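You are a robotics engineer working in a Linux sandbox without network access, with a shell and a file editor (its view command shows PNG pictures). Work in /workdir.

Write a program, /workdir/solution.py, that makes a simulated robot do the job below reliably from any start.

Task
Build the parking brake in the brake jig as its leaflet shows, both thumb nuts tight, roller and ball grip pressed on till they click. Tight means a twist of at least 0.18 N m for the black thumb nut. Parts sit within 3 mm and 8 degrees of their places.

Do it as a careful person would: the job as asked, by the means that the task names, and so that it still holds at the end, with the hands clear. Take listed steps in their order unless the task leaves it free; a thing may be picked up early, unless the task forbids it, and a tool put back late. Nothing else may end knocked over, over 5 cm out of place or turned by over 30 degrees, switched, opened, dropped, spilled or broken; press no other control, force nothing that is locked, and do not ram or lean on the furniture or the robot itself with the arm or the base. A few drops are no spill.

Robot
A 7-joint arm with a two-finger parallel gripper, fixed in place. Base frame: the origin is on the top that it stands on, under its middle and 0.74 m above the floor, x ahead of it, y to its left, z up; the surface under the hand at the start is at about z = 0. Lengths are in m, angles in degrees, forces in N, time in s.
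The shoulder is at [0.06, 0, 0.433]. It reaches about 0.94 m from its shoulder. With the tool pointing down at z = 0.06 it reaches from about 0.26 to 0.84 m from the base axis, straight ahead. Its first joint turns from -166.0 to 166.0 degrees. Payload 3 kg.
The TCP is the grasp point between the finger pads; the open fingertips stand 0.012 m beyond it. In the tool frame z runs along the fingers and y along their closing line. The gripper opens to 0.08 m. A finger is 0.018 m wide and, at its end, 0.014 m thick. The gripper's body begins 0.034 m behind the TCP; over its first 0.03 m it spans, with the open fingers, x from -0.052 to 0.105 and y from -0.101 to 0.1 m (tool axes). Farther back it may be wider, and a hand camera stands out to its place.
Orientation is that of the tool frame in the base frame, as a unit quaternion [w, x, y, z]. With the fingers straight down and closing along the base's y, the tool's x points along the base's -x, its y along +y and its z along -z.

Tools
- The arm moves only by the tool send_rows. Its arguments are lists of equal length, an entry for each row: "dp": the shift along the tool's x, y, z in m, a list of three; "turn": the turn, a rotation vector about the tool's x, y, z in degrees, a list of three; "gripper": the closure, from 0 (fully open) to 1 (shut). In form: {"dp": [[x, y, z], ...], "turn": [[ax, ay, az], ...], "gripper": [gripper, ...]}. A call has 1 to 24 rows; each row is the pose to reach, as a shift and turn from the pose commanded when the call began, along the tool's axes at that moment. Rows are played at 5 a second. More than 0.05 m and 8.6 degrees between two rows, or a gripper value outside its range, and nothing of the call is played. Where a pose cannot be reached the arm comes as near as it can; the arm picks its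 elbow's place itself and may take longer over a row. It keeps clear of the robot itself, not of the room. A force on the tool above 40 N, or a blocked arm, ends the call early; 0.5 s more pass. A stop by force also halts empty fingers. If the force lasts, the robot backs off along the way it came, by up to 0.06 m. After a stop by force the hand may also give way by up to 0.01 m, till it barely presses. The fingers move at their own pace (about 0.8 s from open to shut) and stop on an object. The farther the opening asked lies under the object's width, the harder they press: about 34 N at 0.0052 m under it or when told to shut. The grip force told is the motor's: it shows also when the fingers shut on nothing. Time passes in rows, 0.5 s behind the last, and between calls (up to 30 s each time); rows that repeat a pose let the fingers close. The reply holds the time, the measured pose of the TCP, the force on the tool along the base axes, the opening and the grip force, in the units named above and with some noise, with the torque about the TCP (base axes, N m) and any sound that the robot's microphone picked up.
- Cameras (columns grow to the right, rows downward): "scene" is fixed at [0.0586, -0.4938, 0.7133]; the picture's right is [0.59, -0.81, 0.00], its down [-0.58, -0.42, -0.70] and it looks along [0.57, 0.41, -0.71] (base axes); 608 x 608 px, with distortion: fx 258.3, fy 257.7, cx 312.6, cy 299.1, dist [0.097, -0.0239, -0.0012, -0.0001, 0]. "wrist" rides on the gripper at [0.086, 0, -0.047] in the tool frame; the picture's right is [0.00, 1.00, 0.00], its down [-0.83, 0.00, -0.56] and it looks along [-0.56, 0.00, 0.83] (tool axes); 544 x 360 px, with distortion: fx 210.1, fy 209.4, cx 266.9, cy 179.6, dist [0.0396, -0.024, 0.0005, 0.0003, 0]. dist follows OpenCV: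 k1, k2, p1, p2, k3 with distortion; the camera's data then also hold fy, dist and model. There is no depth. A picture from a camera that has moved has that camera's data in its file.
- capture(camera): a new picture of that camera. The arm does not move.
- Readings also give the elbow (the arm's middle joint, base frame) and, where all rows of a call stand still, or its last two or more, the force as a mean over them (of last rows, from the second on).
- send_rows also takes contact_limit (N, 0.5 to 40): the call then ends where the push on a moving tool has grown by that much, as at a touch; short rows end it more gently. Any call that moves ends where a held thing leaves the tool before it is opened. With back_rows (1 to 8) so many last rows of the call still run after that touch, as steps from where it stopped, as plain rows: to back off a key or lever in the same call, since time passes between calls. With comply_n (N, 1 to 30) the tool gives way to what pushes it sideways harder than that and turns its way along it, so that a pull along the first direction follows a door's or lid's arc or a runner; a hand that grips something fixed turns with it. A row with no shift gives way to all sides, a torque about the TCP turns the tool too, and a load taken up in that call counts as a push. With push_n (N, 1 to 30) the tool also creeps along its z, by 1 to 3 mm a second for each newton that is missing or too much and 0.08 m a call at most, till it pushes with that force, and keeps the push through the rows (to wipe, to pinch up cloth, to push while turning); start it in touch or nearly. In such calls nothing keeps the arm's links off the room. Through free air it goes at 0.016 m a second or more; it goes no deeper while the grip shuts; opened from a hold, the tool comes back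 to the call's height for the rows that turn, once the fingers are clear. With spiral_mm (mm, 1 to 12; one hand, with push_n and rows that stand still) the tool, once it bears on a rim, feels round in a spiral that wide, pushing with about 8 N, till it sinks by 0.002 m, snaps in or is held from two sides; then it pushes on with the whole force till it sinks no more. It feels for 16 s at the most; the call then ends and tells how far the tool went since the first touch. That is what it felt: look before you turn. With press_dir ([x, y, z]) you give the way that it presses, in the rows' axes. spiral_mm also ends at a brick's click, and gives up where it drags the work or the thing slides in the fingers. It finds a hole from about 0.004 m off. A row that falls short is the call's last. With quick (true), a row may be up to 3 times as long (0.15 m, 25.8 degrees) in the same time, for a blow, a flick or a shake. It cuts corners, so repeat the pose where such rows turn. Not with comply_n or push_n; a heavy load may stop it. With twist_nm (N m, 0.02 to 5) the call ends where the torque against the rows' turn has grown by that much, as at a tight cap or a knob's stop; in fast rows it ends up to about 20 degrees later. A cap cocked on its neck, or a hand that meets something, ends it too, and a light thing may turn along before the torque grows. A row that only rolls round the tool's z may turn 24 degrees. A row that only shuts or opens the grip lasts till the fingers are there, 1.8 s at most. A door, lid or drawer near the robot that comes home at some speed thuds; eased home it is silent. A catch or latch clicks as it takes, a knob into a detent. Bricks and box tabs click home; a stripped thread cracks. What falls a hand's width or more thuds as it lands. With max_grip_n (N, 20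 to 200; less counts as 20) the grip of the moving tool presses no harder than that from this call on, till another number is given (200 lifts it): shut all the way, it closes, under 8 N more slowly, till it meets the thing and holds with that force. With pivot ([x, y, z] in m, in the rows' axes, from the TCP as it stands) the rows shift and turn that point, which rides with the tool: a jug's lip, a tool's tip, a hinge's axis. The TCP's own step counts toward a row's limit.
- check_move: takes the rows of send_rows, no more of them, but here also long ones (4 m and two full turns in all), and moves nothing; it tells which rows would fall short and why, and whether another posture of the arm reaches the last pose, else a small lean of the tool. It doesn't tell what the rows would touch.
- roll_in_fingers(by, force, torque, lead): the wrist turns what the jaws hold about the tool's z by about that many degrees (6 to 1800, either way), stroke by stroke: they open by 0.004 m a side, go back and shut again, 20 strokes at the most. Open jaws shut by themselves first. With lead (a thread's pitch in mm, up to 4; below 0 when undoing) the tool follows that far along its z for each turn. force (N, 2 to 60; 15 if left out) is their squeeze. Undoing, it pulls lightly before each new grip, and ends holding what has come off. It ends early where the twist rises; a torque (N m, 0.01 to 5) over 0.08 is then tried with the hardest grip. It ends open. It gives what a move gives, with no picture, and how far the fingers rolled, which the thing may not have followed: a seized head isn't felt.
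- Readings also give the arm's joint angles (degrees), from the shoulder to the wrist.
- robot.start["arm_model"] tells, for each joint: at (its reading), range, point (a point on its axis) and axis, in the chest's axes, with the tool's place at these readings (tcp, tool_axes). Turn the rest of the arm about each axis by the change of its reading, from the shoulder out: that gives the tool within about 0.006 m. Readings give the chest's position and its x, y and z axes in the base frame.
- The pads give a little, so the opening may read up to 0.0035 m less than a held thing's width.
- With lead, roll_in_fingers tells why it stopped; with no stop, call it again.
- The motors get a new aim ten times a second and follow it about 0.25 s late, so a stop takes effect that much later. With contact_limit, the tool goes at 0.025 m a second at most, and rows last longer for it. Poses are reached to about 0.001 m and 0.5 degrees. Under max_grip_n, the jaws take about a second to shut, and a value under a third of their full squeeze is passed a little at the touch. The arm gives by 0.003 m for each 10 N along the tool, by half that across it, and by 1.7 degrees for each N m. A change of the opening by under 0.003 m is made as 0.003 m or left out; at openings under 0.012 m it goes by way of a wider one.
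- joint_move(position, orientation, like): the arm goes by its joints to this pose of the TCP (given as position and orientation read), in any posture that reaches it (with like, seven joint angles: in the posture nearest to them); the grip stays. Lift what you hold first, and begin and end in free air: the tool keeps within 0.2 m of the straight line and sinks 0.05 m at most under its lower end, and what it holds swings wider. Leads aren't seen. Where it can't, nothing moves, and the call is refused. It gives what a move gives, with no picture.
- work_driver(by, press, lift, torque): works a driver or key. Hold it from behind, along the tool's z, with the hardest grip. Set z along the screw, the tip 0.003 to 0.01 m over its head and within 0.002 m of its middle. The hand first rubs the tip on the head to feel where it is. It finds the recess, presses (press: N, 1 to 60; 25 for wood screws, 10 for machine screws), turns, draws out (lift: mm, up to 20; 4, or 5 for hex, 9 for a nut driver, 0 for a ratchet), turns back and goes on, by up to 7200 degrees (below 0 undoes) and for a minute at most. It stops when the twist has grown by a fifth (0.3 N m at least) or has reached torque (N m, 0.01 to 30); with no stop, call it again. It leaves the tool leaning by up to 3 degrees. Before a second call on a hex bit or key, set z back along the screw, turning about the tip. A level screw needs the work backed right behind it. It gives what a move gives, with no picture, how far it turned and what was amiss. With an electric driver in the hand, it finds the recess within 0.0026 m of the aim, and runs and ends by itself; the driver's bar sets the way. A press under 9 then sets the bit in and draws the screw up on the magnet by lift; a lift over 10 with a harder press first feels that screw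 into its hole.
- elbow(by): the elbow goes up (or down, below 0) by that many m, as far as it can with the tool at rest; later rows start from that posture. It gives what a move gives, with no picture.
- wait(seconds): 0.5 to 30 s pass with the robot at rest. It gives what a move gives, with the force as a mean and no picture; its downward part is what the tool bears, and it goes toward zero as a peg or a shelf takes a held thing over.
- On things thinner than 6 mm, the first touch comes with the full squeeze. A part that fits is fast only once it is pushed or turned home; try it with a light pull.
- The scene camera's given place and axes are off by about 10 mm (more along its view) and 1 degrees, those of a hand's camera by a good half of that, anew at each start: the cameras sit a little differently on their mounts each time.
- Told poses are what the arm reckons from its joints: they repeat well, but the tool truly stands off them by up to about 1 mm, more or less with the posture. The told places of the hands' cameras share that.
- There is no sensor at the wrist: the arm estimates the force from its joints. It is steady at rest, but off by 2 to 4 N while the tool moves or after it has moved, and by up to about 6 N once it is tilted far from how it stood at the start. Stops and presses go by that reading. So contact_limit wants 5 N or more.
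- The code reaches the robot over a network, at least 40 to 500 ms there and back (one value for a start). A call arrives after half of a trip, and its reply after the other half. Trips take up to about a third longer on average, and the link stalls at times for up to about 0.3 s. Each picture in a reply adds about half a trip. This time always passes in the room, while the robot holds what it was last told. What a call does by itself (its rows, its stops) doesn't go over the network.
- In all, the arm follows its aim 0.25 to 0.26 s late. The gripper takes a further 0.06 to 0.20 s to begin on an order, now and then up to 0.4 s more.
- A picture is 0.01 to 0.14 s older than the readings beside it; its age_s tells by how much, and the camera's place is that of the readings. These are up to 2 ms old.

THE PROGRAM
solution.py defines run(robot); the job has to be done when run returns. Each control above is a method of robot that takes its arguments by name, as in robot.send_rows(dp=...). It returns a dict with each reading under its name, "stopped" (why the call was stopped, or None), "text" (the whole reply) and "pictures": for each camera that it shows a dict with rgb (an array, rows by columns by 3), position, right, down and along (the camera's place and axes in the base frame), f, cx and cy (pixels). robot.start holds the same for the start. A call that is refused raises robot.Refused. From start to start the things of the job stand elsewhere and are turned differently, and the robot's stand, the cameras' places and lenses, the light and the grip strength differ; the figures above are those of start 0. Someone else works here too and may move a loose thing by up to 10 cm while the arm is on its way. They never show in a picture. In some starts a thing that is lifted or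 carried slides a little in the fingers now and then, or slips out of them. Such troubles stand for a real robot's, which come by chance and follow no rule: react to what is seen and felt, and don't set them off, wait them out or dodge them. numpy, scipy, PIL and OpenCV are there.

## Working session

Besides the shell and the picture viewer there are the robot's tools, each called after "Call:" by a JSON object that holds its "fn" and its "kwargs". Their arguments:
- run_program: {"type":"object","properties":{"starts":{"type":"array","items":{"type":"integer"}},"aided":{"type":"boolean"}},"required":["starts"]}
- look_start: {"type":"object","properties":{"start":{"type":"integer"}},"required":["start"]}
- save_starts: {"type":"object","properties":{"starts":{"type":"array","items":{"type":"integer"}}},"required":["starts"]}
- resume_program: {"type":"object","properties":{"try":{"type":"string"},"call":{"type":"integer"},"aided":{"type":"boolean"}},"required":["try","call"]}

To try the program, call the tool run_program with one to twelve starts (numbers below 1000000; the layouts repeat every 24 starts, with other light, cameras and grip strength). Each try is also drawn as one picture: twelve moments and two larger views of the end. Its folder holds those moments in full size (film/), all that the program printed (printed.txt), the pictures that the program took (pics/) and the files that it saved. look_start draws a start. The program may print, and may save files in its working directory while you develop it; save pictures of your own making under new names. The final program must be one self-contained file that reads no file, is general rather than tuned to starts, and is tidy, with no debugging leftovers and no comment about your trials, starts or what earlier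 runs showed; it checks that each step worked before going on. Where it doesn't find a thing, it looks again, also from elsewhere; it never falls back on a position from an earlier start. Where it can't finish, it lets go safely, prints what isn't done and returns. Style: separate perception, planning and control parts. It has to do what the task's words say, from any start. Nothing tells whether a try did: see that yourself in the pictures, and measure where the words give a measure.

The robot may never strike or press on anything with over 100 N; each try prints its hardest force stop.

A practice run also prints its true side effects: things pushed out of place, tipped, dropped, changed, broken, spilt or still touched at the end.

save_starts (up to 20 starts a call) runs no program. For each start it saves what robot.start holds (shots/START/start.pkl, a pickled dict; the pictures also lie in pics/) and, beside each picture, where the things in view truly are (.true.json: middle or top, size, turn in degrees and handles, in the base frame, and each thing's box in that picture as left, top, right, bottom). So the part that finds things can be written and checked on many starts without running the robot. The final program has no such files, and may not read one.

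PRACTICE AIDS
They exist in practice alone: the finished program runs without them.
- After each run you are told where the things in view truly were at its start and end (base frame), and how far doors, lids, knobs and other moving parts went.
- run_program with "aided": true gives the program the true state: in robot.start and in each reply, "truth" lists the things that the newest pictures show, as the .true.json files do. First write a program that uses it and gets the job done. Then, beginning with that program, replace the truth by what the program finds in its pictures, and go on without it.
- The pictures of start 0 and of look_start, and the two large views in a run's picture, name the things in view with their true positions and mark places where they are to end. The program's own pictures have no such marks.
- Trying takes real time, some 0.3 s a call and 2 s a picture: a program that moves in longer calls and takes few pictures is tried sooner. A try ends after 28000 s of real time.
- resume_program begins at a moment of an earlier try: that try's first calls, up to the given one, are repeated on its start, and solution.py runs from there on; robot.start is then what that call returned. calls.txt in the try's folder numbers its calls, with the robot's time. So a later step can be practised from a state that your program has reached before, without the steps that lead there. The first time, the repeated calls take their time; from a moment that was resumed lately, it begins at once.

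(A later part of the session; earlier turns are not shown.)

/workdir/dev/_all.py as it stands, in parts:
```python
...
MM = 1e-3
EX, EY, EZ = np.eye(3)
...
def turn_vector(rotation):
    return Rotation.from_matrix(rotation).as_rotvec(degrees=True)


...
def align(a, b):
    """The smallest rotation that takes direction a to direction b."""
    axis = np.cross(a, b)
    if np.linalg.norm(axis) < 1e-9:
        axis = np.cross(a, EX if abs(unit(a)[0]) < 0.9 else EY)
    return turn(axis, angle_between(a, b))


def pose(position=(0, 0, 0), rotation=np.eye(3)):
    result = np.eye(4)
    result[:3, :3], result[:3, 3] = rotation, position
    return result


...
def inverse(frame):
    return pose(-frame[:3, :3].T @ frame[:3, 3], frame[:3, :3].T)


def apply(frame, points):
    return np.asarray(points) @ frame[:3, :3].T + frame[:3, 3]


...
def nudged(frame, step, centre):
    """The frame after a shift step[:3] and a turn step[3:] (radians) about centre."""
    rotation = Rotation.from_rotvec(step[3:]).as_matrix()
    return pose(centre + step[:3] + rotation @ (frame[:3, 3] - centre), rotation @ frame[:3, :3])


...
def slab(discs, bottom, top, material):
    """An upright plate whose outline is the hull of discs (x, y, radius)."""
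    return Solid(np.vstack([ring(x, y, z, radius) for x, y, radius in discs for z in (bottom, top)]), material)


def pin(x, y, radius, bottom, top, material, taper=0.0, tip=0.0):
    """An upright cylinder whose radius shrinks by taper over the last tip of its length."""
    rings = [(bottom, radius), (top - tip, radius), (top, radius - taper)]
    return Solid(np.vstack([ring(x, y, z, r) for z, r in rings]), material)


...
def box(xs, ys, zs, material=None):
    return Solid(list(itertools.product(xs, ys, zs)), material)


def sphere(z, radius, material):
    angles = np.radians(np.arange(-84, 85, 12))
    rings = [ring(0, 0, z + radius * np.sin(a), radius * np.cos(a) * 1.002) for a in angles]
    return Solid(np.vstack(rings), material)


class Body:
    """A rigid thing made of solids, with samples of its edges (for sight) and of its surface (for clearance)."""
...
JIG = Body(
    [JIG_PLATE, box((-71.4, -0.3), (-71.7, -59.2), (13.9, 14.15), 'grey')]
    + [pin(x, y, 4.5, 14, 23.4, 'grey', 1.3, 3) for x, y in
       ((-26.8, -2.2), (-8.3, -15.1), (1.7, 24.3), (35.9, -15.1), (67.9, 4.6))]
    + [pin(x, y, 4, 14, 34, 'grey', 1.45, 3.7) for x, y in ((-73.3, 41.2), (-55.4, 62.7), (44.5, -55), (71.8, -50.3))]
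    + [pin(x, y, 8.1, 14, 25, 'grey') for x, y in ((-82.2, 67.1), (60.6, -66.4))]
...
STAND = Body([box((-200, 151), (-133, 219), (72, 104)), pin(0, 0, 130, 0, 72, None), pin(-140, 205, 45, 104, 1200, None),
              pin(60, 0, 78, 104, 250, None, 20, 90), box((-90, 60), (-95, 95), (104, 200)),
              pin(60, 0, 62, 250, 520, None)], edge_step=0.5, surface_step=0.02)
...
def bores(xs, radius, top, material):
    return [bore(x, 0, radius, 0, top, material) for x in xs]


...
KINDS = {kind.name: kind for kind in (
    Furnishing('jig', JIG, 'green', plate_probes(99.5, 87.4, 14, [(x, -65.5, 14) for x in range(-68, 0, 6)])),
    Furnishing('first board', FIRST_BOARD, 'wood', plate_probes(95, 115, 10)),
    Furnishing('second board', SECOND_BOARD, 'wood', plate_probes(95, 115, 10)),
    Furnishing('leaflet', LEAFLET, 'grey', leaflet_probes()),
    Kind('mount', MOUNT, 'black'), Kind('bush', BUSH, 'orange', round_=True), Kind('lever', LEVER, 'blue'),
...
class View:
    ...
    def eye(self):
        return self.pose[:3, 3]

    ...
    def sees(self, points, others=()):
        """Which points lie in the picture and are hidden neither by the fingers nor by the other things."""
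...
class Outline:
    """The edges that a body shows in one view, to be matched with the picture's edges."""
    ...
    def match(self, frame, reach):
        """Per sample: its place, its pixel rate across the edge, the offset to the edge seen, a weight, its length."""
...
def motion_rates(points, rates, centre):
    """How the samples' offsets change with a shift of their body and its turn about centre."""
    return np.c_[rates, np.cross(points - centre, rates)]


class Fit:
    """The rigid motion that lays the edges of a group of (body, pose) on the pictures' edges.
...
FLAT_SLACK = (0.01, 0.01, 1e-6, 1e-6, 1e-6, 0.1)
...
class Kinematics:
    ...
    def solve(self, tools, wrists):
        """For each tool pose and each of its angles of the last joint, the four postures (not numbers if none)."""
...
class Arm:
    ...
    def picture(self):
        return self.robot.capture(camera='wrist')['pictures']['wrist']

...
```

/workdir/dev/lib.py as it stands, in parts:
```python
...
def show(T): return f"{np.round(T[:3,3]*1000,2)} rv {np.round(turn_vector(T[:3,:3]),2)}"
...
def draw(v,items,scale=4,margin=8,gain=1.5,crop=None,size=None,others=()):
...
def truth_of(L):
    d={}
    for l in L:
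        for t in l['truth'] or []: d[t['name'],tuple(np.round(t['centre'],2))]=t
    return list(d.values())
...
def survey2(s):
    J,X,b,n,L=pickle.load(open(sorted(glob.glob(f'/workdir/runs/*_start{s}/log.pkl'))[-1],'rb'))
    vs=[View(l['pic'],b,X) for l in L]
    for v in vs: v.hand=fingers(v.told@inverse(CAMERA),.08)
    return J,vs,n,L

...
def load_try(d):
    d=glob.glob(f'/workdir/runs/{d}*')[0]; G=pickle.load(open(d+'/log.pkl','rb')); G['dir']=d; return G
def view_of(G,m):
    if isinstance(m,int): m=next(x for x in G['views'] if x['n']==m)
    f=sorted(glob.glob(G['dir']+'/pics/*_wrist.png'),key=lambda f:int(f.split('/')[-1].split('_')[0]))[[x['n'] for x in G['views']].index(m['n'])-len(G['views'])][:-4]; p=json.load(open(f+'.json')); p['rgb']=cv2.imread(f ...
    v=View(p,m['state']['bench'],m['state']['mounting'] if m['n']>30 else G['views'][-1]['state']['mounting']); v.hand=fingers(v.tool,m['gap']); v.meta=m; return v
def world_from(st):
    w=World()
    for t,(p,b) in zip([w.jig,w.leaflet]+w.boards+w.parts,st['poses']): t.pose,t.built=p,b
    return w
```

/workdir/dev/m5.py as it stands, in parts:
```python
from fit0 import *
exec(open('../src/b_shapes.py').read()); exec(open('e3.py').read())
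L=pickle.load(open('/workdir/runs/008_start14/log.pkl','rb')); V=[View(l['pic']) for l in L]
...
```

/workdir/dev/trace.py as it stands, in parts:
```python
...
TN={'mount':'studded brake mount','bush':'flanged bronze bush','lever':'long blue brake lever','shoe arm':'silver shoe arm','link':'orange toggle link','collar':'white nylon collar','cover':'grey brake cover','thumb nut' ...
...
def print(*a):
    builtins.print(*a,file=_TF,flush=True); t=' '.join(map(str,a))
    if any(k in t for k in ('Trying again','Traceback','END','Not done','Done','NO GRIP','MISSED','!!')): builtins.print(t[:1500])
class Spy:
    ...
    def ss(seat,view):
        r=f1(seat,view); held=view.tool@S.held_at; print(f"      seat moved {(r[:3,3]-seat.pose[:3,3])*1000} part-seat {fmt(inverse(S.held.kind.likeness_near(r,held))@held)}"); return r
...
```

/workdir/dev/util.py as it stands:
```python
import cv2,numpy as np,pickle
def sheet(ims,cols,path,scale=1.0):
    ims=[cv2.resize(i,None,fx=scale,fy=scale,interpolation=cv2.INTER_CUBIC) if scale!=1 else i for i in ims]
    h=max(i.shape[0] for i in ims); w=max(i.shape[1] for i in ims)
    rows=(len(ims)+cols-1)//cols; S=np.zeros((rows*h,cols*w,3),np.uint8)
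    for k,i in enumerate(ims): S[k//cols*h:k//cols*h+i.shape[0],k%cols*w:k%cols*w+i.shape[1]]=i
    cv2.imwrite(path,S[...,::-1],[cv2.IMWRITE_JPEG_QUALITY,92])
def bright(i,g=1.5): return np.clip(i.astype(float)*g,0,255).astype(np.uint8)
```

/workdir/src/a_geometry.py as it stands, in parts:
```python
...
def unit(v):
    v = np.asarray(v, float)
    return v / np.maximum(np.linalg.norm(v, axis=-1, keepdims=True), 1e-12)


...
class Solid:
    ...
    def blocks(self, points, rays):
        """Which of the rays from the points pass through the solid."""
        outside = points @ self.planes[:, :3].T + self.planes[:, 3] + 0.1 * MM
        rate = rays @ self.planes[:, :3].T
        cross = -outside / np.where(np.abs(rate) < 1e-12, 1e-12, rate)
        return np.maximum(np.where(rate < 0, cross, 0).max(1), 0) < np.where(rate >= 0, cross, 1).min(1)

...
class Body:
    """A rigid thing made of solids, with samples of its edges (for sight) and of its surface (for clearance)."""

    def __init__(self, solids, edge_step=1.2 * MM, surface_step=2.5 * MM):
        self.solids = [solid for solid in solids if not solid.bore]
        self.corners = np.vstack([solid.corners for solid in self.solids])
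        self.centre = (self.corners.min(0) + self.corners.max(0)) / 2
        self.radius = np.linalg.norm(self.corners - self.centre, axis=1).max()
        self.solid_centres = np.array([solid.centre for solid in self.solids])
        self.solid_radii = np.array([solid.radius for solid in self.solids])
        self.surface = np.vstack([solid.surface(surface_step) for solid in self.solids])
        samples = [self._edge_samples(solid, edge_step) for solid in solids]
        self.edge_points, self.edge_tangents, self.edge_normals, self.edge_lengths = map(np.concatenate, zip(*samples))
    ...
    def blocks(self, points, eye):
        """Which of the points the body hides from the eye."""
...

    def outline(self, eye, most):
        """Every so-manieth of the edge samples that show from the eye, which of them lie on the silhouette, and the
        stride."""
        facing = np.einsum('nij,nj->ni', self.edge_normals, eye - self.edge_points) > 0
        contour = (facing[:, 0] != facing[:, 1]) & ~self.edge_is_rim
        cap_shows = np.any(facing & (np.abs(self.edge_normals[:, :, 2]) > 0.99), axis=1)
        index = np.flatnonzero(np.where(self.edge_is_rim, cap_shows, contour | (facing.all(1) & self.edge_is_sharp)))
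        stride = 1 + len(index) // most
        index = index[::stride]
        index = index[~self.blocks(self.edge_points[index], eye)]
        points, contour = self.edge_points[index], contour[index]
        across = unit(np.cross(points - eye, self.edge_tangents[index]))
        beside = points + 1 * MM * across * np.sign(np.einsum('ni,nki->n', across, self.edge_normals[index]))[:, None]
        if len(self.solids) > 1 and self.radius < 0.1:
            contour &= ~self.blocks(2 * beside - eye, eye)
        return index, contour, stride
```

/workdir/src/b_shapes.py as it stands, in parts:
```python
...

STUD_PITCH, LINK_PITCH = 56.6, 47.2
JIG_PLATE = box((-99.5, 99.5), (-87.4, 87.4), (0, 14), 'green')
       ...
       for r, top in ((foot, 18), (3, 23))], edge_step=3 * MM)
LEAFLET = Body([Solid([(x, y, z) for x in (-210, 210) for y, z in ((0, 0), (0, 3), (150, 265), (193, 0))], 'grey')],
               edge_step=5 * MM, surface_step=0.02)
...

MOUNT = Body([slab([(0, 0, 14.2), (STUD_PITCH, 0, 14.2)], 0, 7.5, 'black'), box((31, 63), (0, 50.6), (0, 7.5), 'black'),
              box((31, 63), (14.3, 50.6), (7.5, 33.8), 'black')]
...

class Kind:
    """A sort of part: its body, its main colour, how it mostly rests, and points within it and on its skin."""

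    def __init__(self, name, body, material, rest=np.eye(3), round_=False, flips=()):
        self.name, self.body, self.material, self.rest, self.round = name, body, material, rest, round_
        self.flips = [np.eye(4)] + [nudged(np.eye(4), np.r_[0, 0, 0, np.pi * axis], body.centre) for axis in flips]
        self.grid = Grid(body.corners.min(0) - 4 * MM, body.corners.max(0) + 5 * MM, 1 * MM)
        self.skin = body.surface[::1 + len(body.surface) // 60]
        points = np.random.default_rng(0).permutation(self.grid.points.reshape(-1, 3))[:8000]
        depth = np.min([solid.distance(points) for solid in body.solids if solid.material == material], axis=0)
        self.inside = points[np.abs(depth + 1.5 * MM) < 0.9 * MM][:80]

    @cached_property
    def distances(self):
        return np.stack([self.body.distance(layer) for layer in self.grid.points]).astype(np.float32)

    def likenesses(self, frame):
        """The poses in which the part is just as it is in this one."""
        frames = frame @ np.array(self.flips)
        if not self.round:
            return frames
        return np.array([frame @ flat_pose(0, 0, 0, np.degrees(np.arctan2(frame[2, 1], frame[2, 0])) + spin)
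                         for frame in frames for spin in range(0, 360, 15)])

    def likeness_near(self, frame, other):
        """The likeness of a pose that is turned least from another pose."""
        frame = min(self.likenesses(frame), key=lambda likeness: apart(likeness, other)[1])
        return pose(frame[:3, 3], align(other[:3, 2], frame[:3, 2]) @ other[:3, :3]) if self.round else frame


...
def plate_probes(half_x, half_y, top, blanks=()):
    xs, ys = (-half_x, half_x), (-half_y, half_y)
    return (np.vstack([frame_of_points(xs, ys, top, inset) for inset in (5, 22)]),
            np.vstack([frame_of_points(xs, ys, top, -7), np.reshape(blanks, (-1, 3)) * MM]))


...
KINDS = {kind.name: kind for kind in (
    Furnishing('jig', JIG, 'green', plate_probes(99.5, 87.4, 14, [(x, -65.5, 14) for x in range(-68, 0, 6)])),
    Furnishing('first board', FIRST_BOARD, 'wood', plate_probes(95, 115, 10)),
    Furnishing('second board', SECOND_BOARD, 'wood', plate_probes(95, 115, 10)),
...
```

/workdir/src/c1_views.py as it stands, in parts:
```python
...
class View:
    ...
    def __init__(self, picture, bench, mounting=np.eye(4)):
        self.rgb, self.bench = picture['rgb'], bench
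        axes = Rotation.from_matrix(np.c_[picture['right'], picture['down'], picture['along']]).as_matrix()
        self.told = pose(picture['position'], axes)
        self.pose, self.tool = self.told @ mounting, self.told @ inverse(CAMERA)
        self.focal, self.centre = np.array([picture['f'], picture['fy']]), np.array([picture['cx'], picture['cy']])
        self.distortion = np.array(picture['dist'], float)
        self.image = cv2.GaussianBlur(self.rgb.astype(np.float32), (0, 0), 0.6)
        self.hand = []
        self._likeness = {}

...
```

```bash
cd /workdir
cd dev && cat > ba.py <<'E'
"""bundle adjustment of shapes over many starts"""
from lib import *
from scipy.spatial import cKDTree
def load_all():
    S={}
    for s in (57,63,65,67,71,74,75,79,82):
        J,vs,n,L=survey2(s); _,W=pickle.load(open(f'/workdir/dev/w{s}.pkl','rb'))
        S[s]=dict(J=J,X=inverse(vs[0].told)@vs[0].pose,views=vs[1:],W=[[n_,T] for n_,T in W],truth=truth_of(L))
    for name in ('014_start5','015_start12'):
        G=load_try(name); n0=min(G['states']); st=G['states'][n0]; w=world_from(st)
        vs=[view_of(G,m) for m in G['views'] if m['n']<=n0][1:]
        for v in vs: v.pose=v.told@st['mounting']
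        S[name]=dict(J=w.jig.pose,X=st['mounting'],views=vs,W=[[t.name,t.pose] for t in [w.leaflet]+w.boards+w.parts if t.pose is not None],truth=truth_of([dict(truth=m['truth']) for m in G['views'] if m['n']<=n0]))
    return S
def derivs(make,dims,free):
    so=make(dims); body=Body(so,surface_step=.05); D=[]
    for k in free:
        s2=make({**dims,k:dims[k]+0.02}); disp=np.zeros_like(body.edge_points)
        for j,(a,b) in enumerate(zip(so,s2)):
            sel=body.edge_solid==j
            if not sel.any() or (a.corners.shape==b.corners.shape and np.allclose(a.corners,b.corners,atol=1e-9)): continue
            N=body.edge_normals[sel]; P=body.edge_points[sel]; off=np.zeros((len(P),2))
            for f in (0,1):
                pl=b.planes[(N[:,f]@b.planes[:,:3].T).argmax(1)]; off[:,f]=-((P*pl[:,:3]).sum(1)+pl[:,3])
                pl=a.planes[(N[:,f]@a.planes[:,:3].T).argmax(1)]; off[:,f]+=((P*pl[:,:3]).sum(1)+pl[:,3])
            disp[sel]=np.einsum('nij,nj->ni',np.linalg.pinv(N),off)/0.02
        D.append(disp)
    return body,np.stack(D,1)
def bundle(make,dims,free,groups,cal,reaches=(2,1.5,1,1,1),dsig=1.5,maxd=.42,swell=None):
    """groups: dict(T,S(start dict),slack,others). cal: also mounting and principal point"""
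    dims=dict(dims); nf=len(free); n=nf+3+12*len(groups); acc=np.zeros(n); plays={}
    sig=np.r_[[dsig]*nf,0.3 if swell is None else 1e-6,[.005 if cal else 1e-9]*2,np.concatenate([np.r_[g['slack'],[.01 if cal else 1e-9]*6] for g in groups])]; L=np.diag(sig**-2.); Lp=np.diag(np.array([.35e-3]*3+[.7e-3]*3)**-2.)
    acc0=np.zeros(n); acc[nf]=acc0[nf]=swell or 0
    for reach in reaches:
        body,D=derivs(make,dims,free); tree=cKDTree(body.edge_points); H=L.copy(); b=-L@(acc-acc0); back=[]; ss=np.zeros(2)
        for j,g in enumerate(groups):
            T=g['T']; c=apply(T,body.centre); idx=np.r_[0:nf+3,nf+3+12*j:nf+15+12*j]
            for i,v in enumerate(g['S']['views']):
                if np.linalg.norm(v.eye-c)>maxd: continue
                p=plays.get((j,i),np.zeros(6)); v.pose=nudged(v.told@g['S']['X'],p,c); v.centre0=getattr(v,'centre0',v.centre)
                if cal: v.centre=v.centre0+acc[nf+1:nf+3]*v.focal
                o=Outline(v,body,T,g['others'],900)
                if o.shown<.3: continue
                P,A,d,w,_=o.match(T,reach); Lc=apply(inverse(v.pose),P); Ac=A@v.pose[:3,:3]; sw=(o.contour|o.rim)*1.; d=d-sw*acc[nf]
                Jp=-motion_rates(P,A,c); Jm=np.c_[np.einsum('nfi,ni->nf',D[tree.query(o.points)[1]],A@T[:3,:3]),sw,Ac[:,:2]*Lc[:,2:],-Jp,-Ac,-np.cross(Lc,Ac)]
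                Hp=Jp.T@(Jp*w[:,None])+Lp; bp=Jp.T@(w*d)-Lp@p; C=Jm.T@(Jp*w[:,None]); Hi=np.linalg.inv(Hp)
                H[np.ix_(idx,idx)]+=Jm.T@(Jm*w[:,None])-C@Hi@C.T; b[idx]+=Jm.T@(w*d)-C@Hi@bp; back.append(((j,i),p,Hi,bp,C,idx)); ss+=(w@d**2,w.sum())
        st=np.linalg.solve(H,b); acc+=st
        for key,p,Hi,bp,C,idx in back: plays[key]=p+Hi@(bp-C.T@st[idx])
        for k,x in zip(free,st): dims[k]+=x
        for j,g in enumerate(groups):
            x=st[nf+3+12*j:nf+15+12*j]; g['T']=nudged(g['T'],x[:6],apply(g['T'],body.centre))
            if cal: g['S']['X']=g['S']['X']@nudged(np.eye(4),x[6:],np.zeros(3))
    for g in groups:
        for v in g['S']['views']: v.pose=v.told@g['S']['X']
    Pl=np.array(list(plays.values()))
    print(f'{len(plays)} views rms {(ss[0]/ss[1])**.5:.3f} swell {acc[nf]:.2f} pp(px) {acc[nf+1:nf+3]*210} play rms {Pl.std(0)*1000}'); print('   ',{k:round(float(dims[k]),2) for k in free},flush=True)
    return dims
def others_of(S,skip=None):
    return [(KINDS[n].body,T) for k,(n,T) in enumerate(S['W']) if k!=skip]+[(STAND,np.eye(4))]+([] if skip is None else [(JIG,S['J'])])
E
cat > ba1.py <<'E'
from ba import *
S=load_all(); k=.9875
d=dict(hx=99.5*k,hy=87.4*k,h=14,lx0=-71.4*k,lx1=-.3,ly0=-71.7*k,ly1=-59.2*k,pr=4.45,pt=23.2,pta=1.3,ptp=3,gr=4,gt=33.7,gta=1.45,gtp=3.7,sr=8,st=24.8,scx=90*k,scy=78.8*k,scr=5.1)
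P=((-26.8, -2.2), (-8.3, -15.1), (1.7, 24.3), (35.9, -15.1), (67.9, 4.6),(-73.3, 41.2), (-55.4, 62.7), (44.5, -55), (71.8, -50.3),(-82.2, 67.1), (60.6, -66.4))
for i,(x,y) in enumerate(P): d[f'x{i}'],d[f'y{i}']=x*k,y*k
def make(d):
    xy=lambda i:(d[f'x{i}'],d[f'y{i}']); h=d['h']
    return ([box((-d['hx'],d['hx']),(-d['hy'],d['hy']),(0,h),'green'),box((d['lx0'],d['lx1']),(d['ly0'],d['ly1']),(h-.1,h+.15),'grey')]
     +[pin(*xy(i),d['pr'],h,d['pt'],'grey',d['pta'],d['ptp']) for i in range(5)]+[pin(*xy(i),d['gr'],h,d['gt'],'grey',d['gta'],d['gtp']) for i in range(5,9)]
     +[pin(*xy(i),d['sr'],h,d['st'],'grey') for i in (9,10)]+[pin(a*d['scx'],b*d['scy'],d['scr'],h,h+.8,'black') for a in(-1,1) for b in (-1,1)])
groups=[dict(T=s['J'],S=s,slack=[.01,.01,.001,.003,.003,.1],others=others_of(s)) for s in S.values()]
d=bundle(make,d,[k for k in d if k!='h'],groups,True,(4,3,2,1.5,1,1,1))
for (k,s),g in zip(S.items(),groups): s['J']=g['T']; print(k,show(g['T']),show(s['X']))
pickle.dump((d,{k:(s['J'],s['X']) for k,s in S.items()},S[57]['views'][0].centre-S[57]['views'][0].centre0),open('ba1.pkl','wb'))
E
time OMP_NUM_THREADS=1 python3 ba1.py
```

```text
321 views rms 0.352 swell -0.16 pp(px) [-0.32 -0.41] play rms [0.21 0.21 0.33 0.35 0.34 0.31]
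    {'hx': 97.71, 'hy': 86.68, 'lx0': -70.35, 'lx1': 0.26, 'ly0': -71.28, 'ly1': -58.47, 'pr': 4.87, 'pt': 23.16, 'pta': 1.65, 'ptp': 3.27, 'gr': 4.08, 'gt': 33.41, 'gta': 1.58, 'gtp': 3.13, 'sr': 8.13, 'st': 25.0, 'scx': 88.96, 'scy': 77.96, 'scr': 5.07, 'x0': -26.34, 'y0': -1.7, 'x1': -8.02, 'y1': -14.5, 'x2': 2.0, 'y2': 24.52, 'x3': 35.98, 'y3': -14.49, 'x4': 67.49, 'y4': 5.01, 'x5': -72.07, 'y5': 40.75, 'x6': -54.35, 'y6': 61.92, 'x7': 44.49, 'y7': -54.5, 'x8': 71.61, 'y8': -49.73, 'x9': -80.82, 'y9': 66.25, 'x10': 60.47, 'y10': -65.76}
57 [284.88 279.76   0.36] rv [  0.03   0.04 -89.98] [-0.68  2.66  0.47] rv [-0.37 -0.05 -0.41]
63 [285.59 279.58   0.29] rv [  0.05  -0.02 -90.03] [-2.04  0.93  2.77] rv [ 0.56 -0.25  0.14]
65 [399.95  -3.72   0.46] rv [   0.07    0.01 -135.  ] [ 2.67 -2.09  0.49] rv [ 0.4  -0.23 -0.27]
67 [470.68 234.67   0.3 ] rv [-0.04  0.01 -0.02] [-5.07 -2.59 -0.48] rv [-0.15  0.22 -0.2 ]
71 [420.36 285.35   0.55] rv [-0.04 -0.02 -0.03] [ 8.82 -3.45 -6.02] rv [-0.39  0.07 -0.09]
74 [498.85 -95.69   0.12] rv [ -0.04  -0.09 -44.98] [ 6.64  1.6  -5.07] rv [-0.11  0.14  0.05]
75 [469.05 235.31   0.35] rv [0.03 0.13 0.05] [-3.28 -1.23  9.67] rv [0.4  0.43 0.21]
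79 [283.99 280.15  -0.84] rv [  0.24   0.15 -89.95] [ 0.8  -1.84  7.49] rv [-0.32  0.02 -0.04]
82 [364.93 -38.47   0.28] rv [   0.2     0.01 -134.97] [ 0.66 -5.01 -3.38] rv [ 0.55 -0.21  0.46]
014_start5 [ 284.68 -120.48    0.99] rv [ -0.08   0.09 -90.04] [-0.14 -0.21  1.4 ] rv [-0.3  -0.1  -0.05]
015_start12 [420.78 284.99   0.04] rv [ 0.    0.04 -0.02] [ 1.01 -1.22 -0.69] rv [ 0.22  0.04 -0.11]
real	0m27.861s
user	0m25.855s
sys	0m1.977s
```

```bash
cd /workdir && python3 - <<'E'
p='src/c1_views.py'; s=open(p).read()
s=s.replace("""        self.focal, self.centre = np.array([picture['f'], picture['fy']]), np.array([picture['cx'], picture['cy']])
""","""        self.focal = np.array([picture['f'], picture['fy']])
        self.centre = np.array([picture['cx'], picture['cy']]) - 0.5
""")
open(p,'w').write(s)
E
cd dev && sed -i "s/groups,True,(4,3,2,1.5,1,1,1))/groups,True,(4,3,2,1.5,1,1,1))/" ba1.py && sed -i 's/\[.005 if cal else 1e-9\]\*2/[1e-9]*2/' ba.py && OMP_NUM_THREADS=1 python3 ba1.py | head -2 && cat > ba2.py <<'E'
from ba import *
S=load_all(); _,cal,_=pickle.load(open('ba1.pkl','rb'))
for k,s in S.items():
    s['J'],s['X']=cal[k]
    for v in s['views']: v.pose=v.told@s['X']
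M={
'mount':(lambda d:[slab([(0,0,d['r']),(d['L'],0,d['r'])],0,d['t'],'black'),box((d['x0'],d['x1']),(0,d['y1']),(0,d['t']),'black'),box((d['x0'],d['x1']),(d['y0'],d['y1']),(d['t'],d['bt']),'black')]+[pin(x,0,d['sr'],d['t'],d['dk'],'black') for x in (0,d['L'])]+[pin(x,0,d['tr'],d['dk'],d['top'],'grey',d['ta'],d['tp']) for x in (0,d['L'])],
   dict(r=14,L=56,t=7.5,x0=30.6,x1=62.2,y0=14.1,y1=50,bt=33.5,sr=3.8,dk=35.6,tr=3.9,top=49.6,ta=.8,tp=2)),
'bush':(lambda d:[pin(0,0,d['R'],0,d['t'],'orange'),pin(0,0,d['r'],d['t'],d['h'],'orange')]+bores([0],d['b'],d['h'],'orange'),dict(R=10,t=3.2,r=6,h=13.6,b=4.1)),
'lever':(lambda d:[pin(0,0,d['R'],0,d['t'],'blue'),slab([(d['a'],0,d['r']),(d['e'],0,d['r'])],0,d['t'],'blue'),pin(d['pa'],0,d['pr'],d['t'],d['pt'],'grey',.5,1),pin(d['pe'],0,d['er'],d['t'],d['et'],'grey',.5,1)]+bores([0],d['b'],d['t'],'blue'),dict(R=12,t=9.9,a=28,e=-95,r=8.9,pa=28,pr=2.4,pt=20.4,pe=-95,er=3.5,et=24.2,b=6.5)),
'shoe arm':(lambda d:[pin(0,0,d['R'],0,d['t'],'grey'),slab([(0,0,d['r']),(d['e'],0,d['r'])],0,d['t'],'grey'),pin(d['pa'],0,d['pr'],d['t'],d['pt'],'grey',.5,1),pin(d['pe'],0,d['er'],d['t'],d['et'],'grey',.5,1)]+bores([0],d['b'],d['t'],'grey'),dict(R=12,t=9.9,e=72,r=8.9,pa=40,pr=2.5,pt=20.4,pe=72,er=4.8,et=46,b=6.5)),
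'link':(lambda d:[slab([(0,0,d['r']),(d['L'],0,d['r'])],0,d['t'],'orange')]+bores([d['o'],d['L']-d['o']],d['b'],d['t'],'orange'),dict(r=8,L=46.6,t=6.8,b=3.6,o=0)),
'collar':(lambda d:[pin(0,0,d['R'],0,d['h'],'grey')]+bores([0],d['b'],d['h'],'grey'),dict(R=8.9,h=10.9,b=4.3)),
'cover':(lambda d:[slab([(0,0,d['r']),(d['L'],0,d['r']),(d['L']/2,d['ay'],d['ar'])],0,d['t'],'grey')]+bores([d['o'],d['L']-d['o']],d['b'],d['t'],'grey'),dict(r=12.9,L=56,t=5.8,ay=-21,ar=8,b=4.6,o=0)),
'thumb nut':(lambda d:[pin(0,0,d['R'],d['n'],d['h'],'black'),pin(0,0,d['r'],0,d['n'],'black')]+bores([0],d['b'],d['h'],'black'),dict(R=12.9,n=6,h=15.7,r=8,b=4.7)),
'roller':(lambda d:[pin(0,0,d['R'],0,d['h'],'black')],dict(R=11,h=46)),
'ball grip':(lambda d:[sphere(d['z'],d['R'],'red'),pin(0,0,d['r'],0,12,'red')],dict(z=21.3,R=15.5,r=8.7)),
'first board':(lambda d:[box((-d['hx'],d['hx']),(-d['hy'],d['hy']),(0,10),'wood')],dict(hx=95,hy=115)),
'second board':(lambda d:[box((-d['hx'],d['hx']),(-d['hy'],d['hy']),(0,10),'wood')]+[box((d[f'x{i}']-4,d[f'x{i}']+4),(d[f'a{j}'],d[f'b{j}']),(10,18),'wood') for i in (0,1) for j in (0,1)]+[pin(d[f'px{i}'],d[f'py{i}'],r,10,top,'grey') for i,foot in enumerate((6,6,6,9,6,6)) for r,top in ((foot,18),(3,23))],
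  dict(hx=95,hy=115,x0=16,x1=43,a0=-42,b0=13,a1=-104,b1=-76,**{f'p{a}{i}':c for i,xy in enumerate(((-66,89),(-5,89),(61,87),(-68.5,29),(-69,-33),(-69,-88))) for a,c in zip('xy',xy)})),
}
for name in sys.argv[1:] or M:
    make,d=M[name]; groups=[]
    for k,s in S.items():
        for i,(n,T) in enumerate(s['W']):
            if n!=name: continue
            if 'board' in n: groups.append(dict(T=T,S=s,slack=[.005,.005,1e-3,1e-6,1e-6,.1],others=others_of(s,i))); continue
            T=max(T@np.array(KINDS[n].flips),key=lambda F:F[2,2]); e,tilt,tt=err(KINDS[n],T,s['truth'])
            if e>4 or abs(tilt-tt)>8: print('  skip',k,round(e),round(tilt),tt); continue
            c=apply(T,KINDS[n].body.centre); t=min([t for t in s['truth'] if t['name']==TN[n]],key=lambda t:np.linalg.norm(c-t['centre'])); level=tt==0
            if level: T=nudged(T,np.r_[0,0,0,np.radians(turn_vector(align(T[:3,2],EZ)))],c); T[2,3]=t['foot_top_z'][0]+s['J'][2,3]
            groups.append(dict(T=T,S=s,slack=[.005,.005,.0004,1e-6,1e-6,.1] if level else [.005]*3+[.1]*3,others=others_of(s,i)))
    print(name,len(groups)); bundle(make,d,list(d),groups,False,(3,2,1.5,1,1,1),maxd=.42 if 'board' in name else .27,swell=-.16)
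E
time OMP_NUM_THREADS=1 python3 ba2.py
```

```text
319 views rms 0.352 swell -0.16 pp(px) [0. 0.] play rms [0.21 0.21 0.33 0.35 0.34 0.31]
    {'hx': 97.72, 'hy': 86.68, 'lx0': -70.36, 'lx1': 0.26, 'ly0': -71.29, 'ly1': -58.47, 'pr': 4.88, 'pt': 23.16, 'pta': 1.65, 'ptp': 3.26, 'gr': 4.07, 'gt': 33.4, 'gta': 1.54, 'gtp': 3.1, 'sr': 8.13, 'st': 24.99, 'scx': 88.97, 'scy': 77.97, 'scr': 5.07, 'x0': -26.34, 'y0': -1.69, 'x1': -8.02, 'y1': -14.51, 'x2': 2.0, 'y2': 24.51, 'x3': 35.98, 'y3': -14.49, 'x4': 67.49, 'y4': 5.0, 'x5': -72.07, 'y5': 40.74, 'x6': -54.36, 'y6': 61.91, 'x7': 44.49, 'y7': -54.5, 'x8': 71.62, 'y8': -49.73, 'x9': -80.83, 'y9': 66.24, 'x10': 60.47, 'y10': -65.76}
mount 11
73 views rms 0.338 swell -0.16 pp(px) [-0.  0.] play rms [0.16 0.18 0.15 0.08 0.1  0.09]
    {'r': 14.08, 'L': 55.96, 't': 7.33, 'x0': 30.13, 'x1': 61.85, 'y0': 14.23, 'y1': 49.85, 'bt': 33.29, 'sr': 3.83, 'dk': 35.86, 'tr': 3.96, 'top': 49.69, 'ta': 0.87, 'tp': 3.18}
bush 22
181 views rms 0.440 swell -0.16 pp(px) [-0.  0.] play rms [0.15 0.14 0.11 0.01 0.01 0.  ]
    {'R': 10.03, 't': 2.92, 'r': 5.44, 'h': 12.05, 'b': 3.53}
lever 11
76 views rms 0.270 swell -0.16 pp(px) [-0.  0.] play rms [0.11 0.17 0.13 0.09 0.06 0.14]
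    {'R': 11.91, 't': 9.66, 'a': 27.89, 'e': -94.88, 'r': 9.0, 'pa': 28.13, 'pr': 2.5, 'pt': 20.38, 'pe': -94.94, 'er': 3.56, 'et': 23.97, 'b': 6.32}
shoe arm 11
124 views rms 0.307 swell -0.16 pp(px) [-0.  0.] play rms [0.39 0.48 0.4  0.08 0.08 0.1 ]
    {'R': 12.04, 't': 0.54, 'e': 72.04, 'r': 9.15, 'pa': 40.06, 'pr': 2.76, 'pt': 11.48, 'pe': 72.23, 'er': 4.85, 'et': 36.86, 'b': 6.24}
link 11
67 views rms 0.281 swell -0.16 pp(px) [-0.  0.] play rms [0.11 0.12 0.08 0.02 0.02 0.03]
    {'r': 7.99, 'L': 46.46, 't': 6.69, 'b': 3.24, 'o': -0.13}
  skip 63 1 12 0
collar 21
199 views rms 0.292 swell -0.16 pp(px) [0. 0.] play rms [0.12 0.12 0.09 0.01 0.01 0.  ]
    {'R': 8.9, 'h': 10.67, 'b': 3.97}
cover 11
78 views rms 0.280 swell -0.16 pp(px) [-0.  0.] play rms [0.43 0.45 0.35 0.09 0.07 0.08]
    {'r': 13.02, 'L': 56.07, 't': 0.75, 'ay': -18.32, 'ar': 10.7, 'b': 4.25, 'o': -0.1}
thumb nut 22
186 views rms 0.336 swell -0.16 pp(px) [-0. -0.] play rms [0.11 0.12 0.09 0.01 0.01 0.  ]
    {'R': 12.76, 'n': 5.89, 'h': 15.09, 'r': 7.69, 'b': 4.15}
roller 11
98 views rms 0.260 swell -0.16 pp(px) [ 0. -0.] play rms [0.13 0.15 0.14 0.02 0.02 0.04]
    {'R': 11.03, 'h': 45.33}
ball grip 11
92 views rms 0.298 swell -0.16 pp(px) [ 0. -0.] play rms [0.15 0.15 0.14 0.01 0.01 0.02]
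    {'z': 21.06, 'R': 15.69, 'r': 9.03}
first board 11
262 views rms 0.293 swell -0.16 pp(px) [0. 0.] play rms [0.38 0.35 0.32 0.39 0.35 0.27]
    {'hx': 94.36, 'hy': 114.43}
second board 11
225 views rms 0.353 swell -0.16 pp(px) [0. 0.] play rms [0.29 0.34 0.32 0.5  0.52 0.33]
    {'hx': 94.52, 'hy': 114.46, 'x0': 15.79, 'x1': 44.26, 'a0': -42.7, 'b0': 11.94, 'a1': -108.1, 'b1': -75.62, 'px0': -64.97, 'py0': 88.19, 'px1': -5.01, 'py1': 88.16, 'px2': 62.12, 'py2': 85.18, 'px3': -67.93, 'py3': 28.18, 'px4': -67.39, 'py4': -33.1, 'px5': -67.44, 'py5': -88.98}Exception ignored on flushing sys.stdout:
BrokenPipeError: [Errno 32] Broken pipe

real	0m53.841s
user	0m52.380s
sys	0m1.405s
```

```bash
cd /workdir && python3 - <<'E'
p='src/b_shapes.py'; s=open(p).read()
a=s.index("STUD_PITCH, LINK_PITCH"); b=s.index("LEAFLET = ")
s=s[:a]+'''STUD_PITCH, LINK_PITCH = 56, 46.6
JIG_PLATE = box((-97.7, 97.7), (-86.7, 86.7), (0, 14), 'green')
JIG = Body(
    [JIG_PLATE, box((-70.4, 0.3), (-71.3, -58.5), (13.9, 14.15), 'grey')]
    + [pin(x, y, 4.9, 14, 23.2, 'grey', 1.65, 3.3) for x, y in
       ((-26.3, -1.7), (-8, -14.5), (2, 24.5), (36, -14.5), (67.5, 5))]
    + [pin(x, y, 4.05, 14, 33.4, 'grey', 1.55, 3.1) for x, y in
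       ((-72.05, 40.75), (-54.35, 61.9), (44.5, -54.5), (71.6, -49.75))]
    + [pin(x, y, 8.1, 14, 25, 'grey') for x, y in ((-80.8, 66.2), (60.5, -65.8))]
    + [pin(x, y, 5.1, 14, 14.8, 'black') for x in (-89, 89) for y in (-78, 78)], edge_step=1.6 * MM)

BOARD_PLATE = box((-94.5, 94.5), (-114.5, 114.5), (0, 10), 'wood')
FIRST_BOARD = Body(
    [BOARD_PLATE] + [box((x - 4, x + 4), (y - 16, y + 16), (10, 18), 'wood') for x, y in
                     ((-63.5, 88), (36, 88), (-49.5, 23), (8, 23))]
    + [pin(66, y, r, 10, top, 'grey') for y in (-32, -87) for r, top in ((6, 18), (3, 23))], edge_step=3 * MM)
SECOND_BOARD = Body(
    [BOARD_PLATE] + [box((x - 4, x + 4), ys, (10, 18), 'wood') for x in (16, 44) for ys in ((-42.5, 12), (-108, -76))]
    + [pin(x, y, r, 10, top, 'grey') for x, y, foot in
       ((-65, 88, 6), (-5, 88, 6), (62, 85, 6), (-68, 28, 9), (-67.5, -33, 6), (-67.5, -89, 6))
       for r, top in ((foot, 18), (3, 23))], edge_step=3 * MM)
'''+s[b:]
a=s.index("MOUNT = Body"); b=s.index("class Kind")
s=s[:a]+'''MOUNT = Body([slab([(0, 0, 14), (STUD_PITCH, 0, 14)], 0, 7.6, 'black'), box((30.1, 61.9), (0, 49.9), (0, 7.6), 'black'),
              box((30.1, 61.9), (14.2, 49.9), (7.6, 33.5), 'black')]
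             + [pin(x, 0, 3.9, 7.6, 36, 'black') for x in (0, STUD_PITCH)]
             + [pin(x, 0, 3.95, 36, 49.8, 'grey', 0.9, 3) for x in (0, STUD_PITCH)])
BUSH = Body([pin(0, 0, 10, 0, 3, 'orange'), pin(0, 0, 5.9, 3, 13.6, 'orange')] + bores([0], 4.1, 13.6, 'orange'))
LEVER = Body([pin(0, 0, 12, 0, 9.8, 'blue'), slab([(28, 0, 9), (-95, 0, 9)], 0, 9.8, 'blue'),
              pin(28, 0, 2.5, 9.8, 20.5, 'grey', 0.5, 1), pin(-95, 0, 3.55, 9.8, 24, 'grey', 0.5, 1)]
             + bores([0], 6.35, 9.8, 'blue'))
SHOE_ARM = Body([pin(0, 0, 12, 0, 9.8, 'grey'), slab([(0, 0, 9), (72, 0, 9)], 0, 9.8, 'grey'),
                 pin(40, 0, 2.5, 9.8, 20.5, 'grey', 0.5, 1), pin(72, 0, 4.9, 9.8, 46, 'grey', 0.5, 1)]
                + bores([0], 6.35, 9.8, 'grey'))
LINK = Body([slab([(0, 0, 8), (LINK_PITCH, 0, 8)], 0, 6.8, 'orange')] + bores([0, LINK_PITCH], 3.3, 6.8, 'orange'))
COLLAR = Body([pin(0, 0, 8.9, 0, 10.7, 'grey')] + bores([0], 4.1, 10.7, 'grey'))
COVER = Body([slab([(0, 0, 13), (STUD_PITCH, 0, 13), (STUD_PITCH / 2, -21, 8)], 0, 5.8, 'grey')]
             + bores([0, STUD_PITCH], 4.35, 5.8, 'grey'))
NUT = Body([pin(0, 0, 12.8, 6, 15.3, 'black'), pin(0, 0, 7.8, 0, 6, 'black')] + bores([0], 4.2, 15.3, 'black'))
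ROLLER = Body([pin(0, 0, 11, 0, 45.5, 'black')])
BALL = Body([sphere(21.1, 15.7, 'red'), pin(0, 0, 9, 0, 12, 'red')])


'''+s[b:]
s=s.replace("plate_probes(99.5, 87.4, 14, [(x, -65.5, 14) for x in range(-68, 0, 6)])","plate_probes(97.7, 86.7, 14, [(x, -65, 14) for x in range(-67, 0, 6)])").replace("plate_probes(95, 115, 10)","plate_probes(94.5, 114.5, 10)")
open(p,'w').write(s)
E
cd dev && cat > ba3.py <<'E'
from ba import *
S=load_all(); _,cal,_=pickle.load(open('ba1.pkl','rb')); ims=[]
for k,s in S.items():
    s['J'],s['X']=cal[k]
    for v in s['views']: v.pose=v.told@s['X']
for name in sys.argv[1:]:
  cnt=0
  for k,s in S.items():
    for i,(n,T) in enumerate(s['W']):
        if n!=name or cnt>=4: continue
        K=KINDS[n]; T=max(T@np.array(K.flips),key=lambda F:F[2,2]); c=apply(T,K.body.centre); t=min([t for t in s['truth'] if t['name']==TN[n]],key=lambda t:np.linalg.norm(c-t['centre']))
        if t['tilt']: continue
        T=nudged(T,np.r_[0,0,0,np.radians(turn_vector(align(T[:3,2],EZ)))],c); T[2,3]=t['foot_top_z'][0]+s['J'][2,3]
        vs=sorted([v for v in s['views'] if v.sees(c[None]).all()],key=lambda v:np.linalg.norm(v.eye-c))[:3]; oth=others_of(s,i)
        T=Fit([(K.body,T)],vs,oth,FLAT_SLACK,play=.3*MM).pose; cnt+=1
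        for v in vs[:2]: ims.append(draw(v,[(K.body,T)],size=380,gain=1.3,others=oth,margin=5))
        break
sheet(ims,4,'v/a.png')
E
OMP_NUM_THREADS=1 python3 ba3.py 'shoe arm' cover
```

```text
(no output)
```

View /workdir/dev/v/a.png

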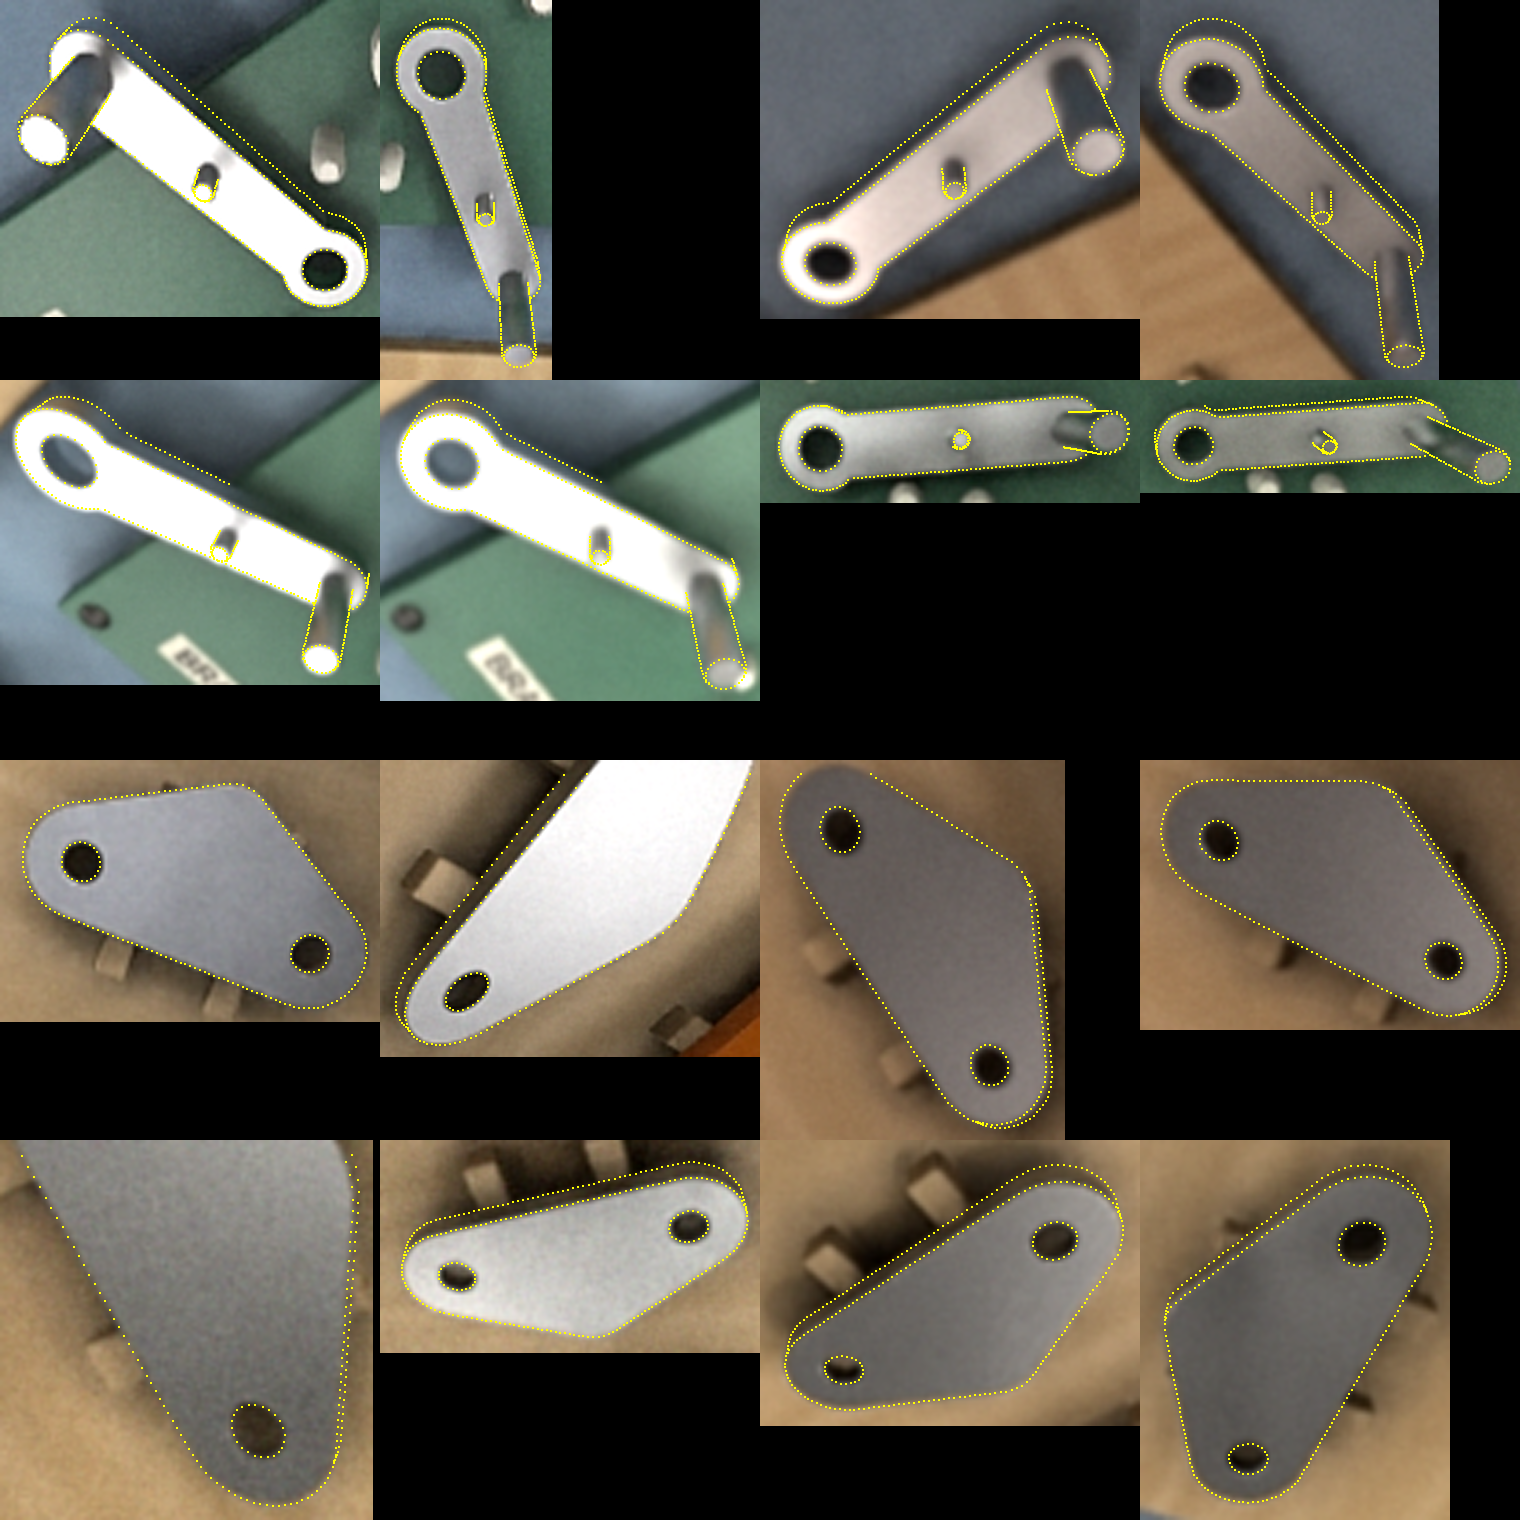

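```bash
cd /workdir && python3 - <<'E'
p='src/a_geometry.py'; s=open(p).read()
s=s.replace('''    """A rigid thing made of solids, with samples of its edges (for sight) and of its surface (for clearance)."""

    def __init__(self, solids, edge_step=1.2 * MM, surface_step=2.5 * MM):
        self.solids = [solid for solid in solids if not solid.bore]''','''    """A rigid thing made of solids, with samples of its edges (for sight) and of its surface (for clearance). The
    steep faces of a shiny one mirror the bench, and so don't show."""

    def __init__(self, solids, edge_step=1.2 * MM, surface_step=2.5 * MM, shiny=False):
        self.solids, self.shiny = [solid for solid in solids if not solid.bore], shiny''')
a=s.index("    def outline(self, eye, most):")
s=s[:a]+'''    def outline(self, eye, up, most):
        """Every so-manieth of the edge samples that show from the eye, which of them lie on the silhouette, and the
        stride."""
        facing = np.einsum('nij,nj->ni', self.edge_normals, eye - self.edge_points) > 0
        cap_shows = np.any(facing & (np.abs(self.edge_normals[:, :, 2]) > 0.99), axis=1)
        if self.shiny:
            facing &= (self.edge_normals @ up > 0.4) | (np.abs(self.edge_tangents @ up) > 0.7)[:, None]
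        contour = (facing[:, 0] != facing[:, 1]) & ~self.edge_is_rim
        index = np.flatnonzero(np.where(self.edge_is_rim, cap_shows, contour | (facing.all(1) & self.edge_is_sharp)))
        stride = 1 + len(index) // most
        index = index[::stride]
        index = index[~self.blocks(self.edge_points[index], eye)]
        points, contour = self.edge_points[index], contour[index]
        across = unit(np.cross(points - eye, self.edge_tangents[index]))
        beside = points + 1 * MM * across * np.sign(np.einsum('ni,nki->n', across, self.edge_normals[index]))[:, None]
        if len(self.solids) > 1 and self.radius < 0.1:
            contour &= ~self.blocks(2 * beside - eye, eye) | (self.shiny & (self.edge_solid[index] < 2))
        return index, contour, stride
'''
open(p,'w').write(s)
E
grep -n "outward" src/c1_views.py
```

```text
106:        self.outward = body.edge_normals[index].sum(1)
107:        self.outward[self.rim] *= (-1, -1, 0)
119:        across *= np.where(np.einsum('ni,nij,nj->n', across, rates, self.outward @ frame[:3, :3].T) < 0, -1, 1)[:, None]
```

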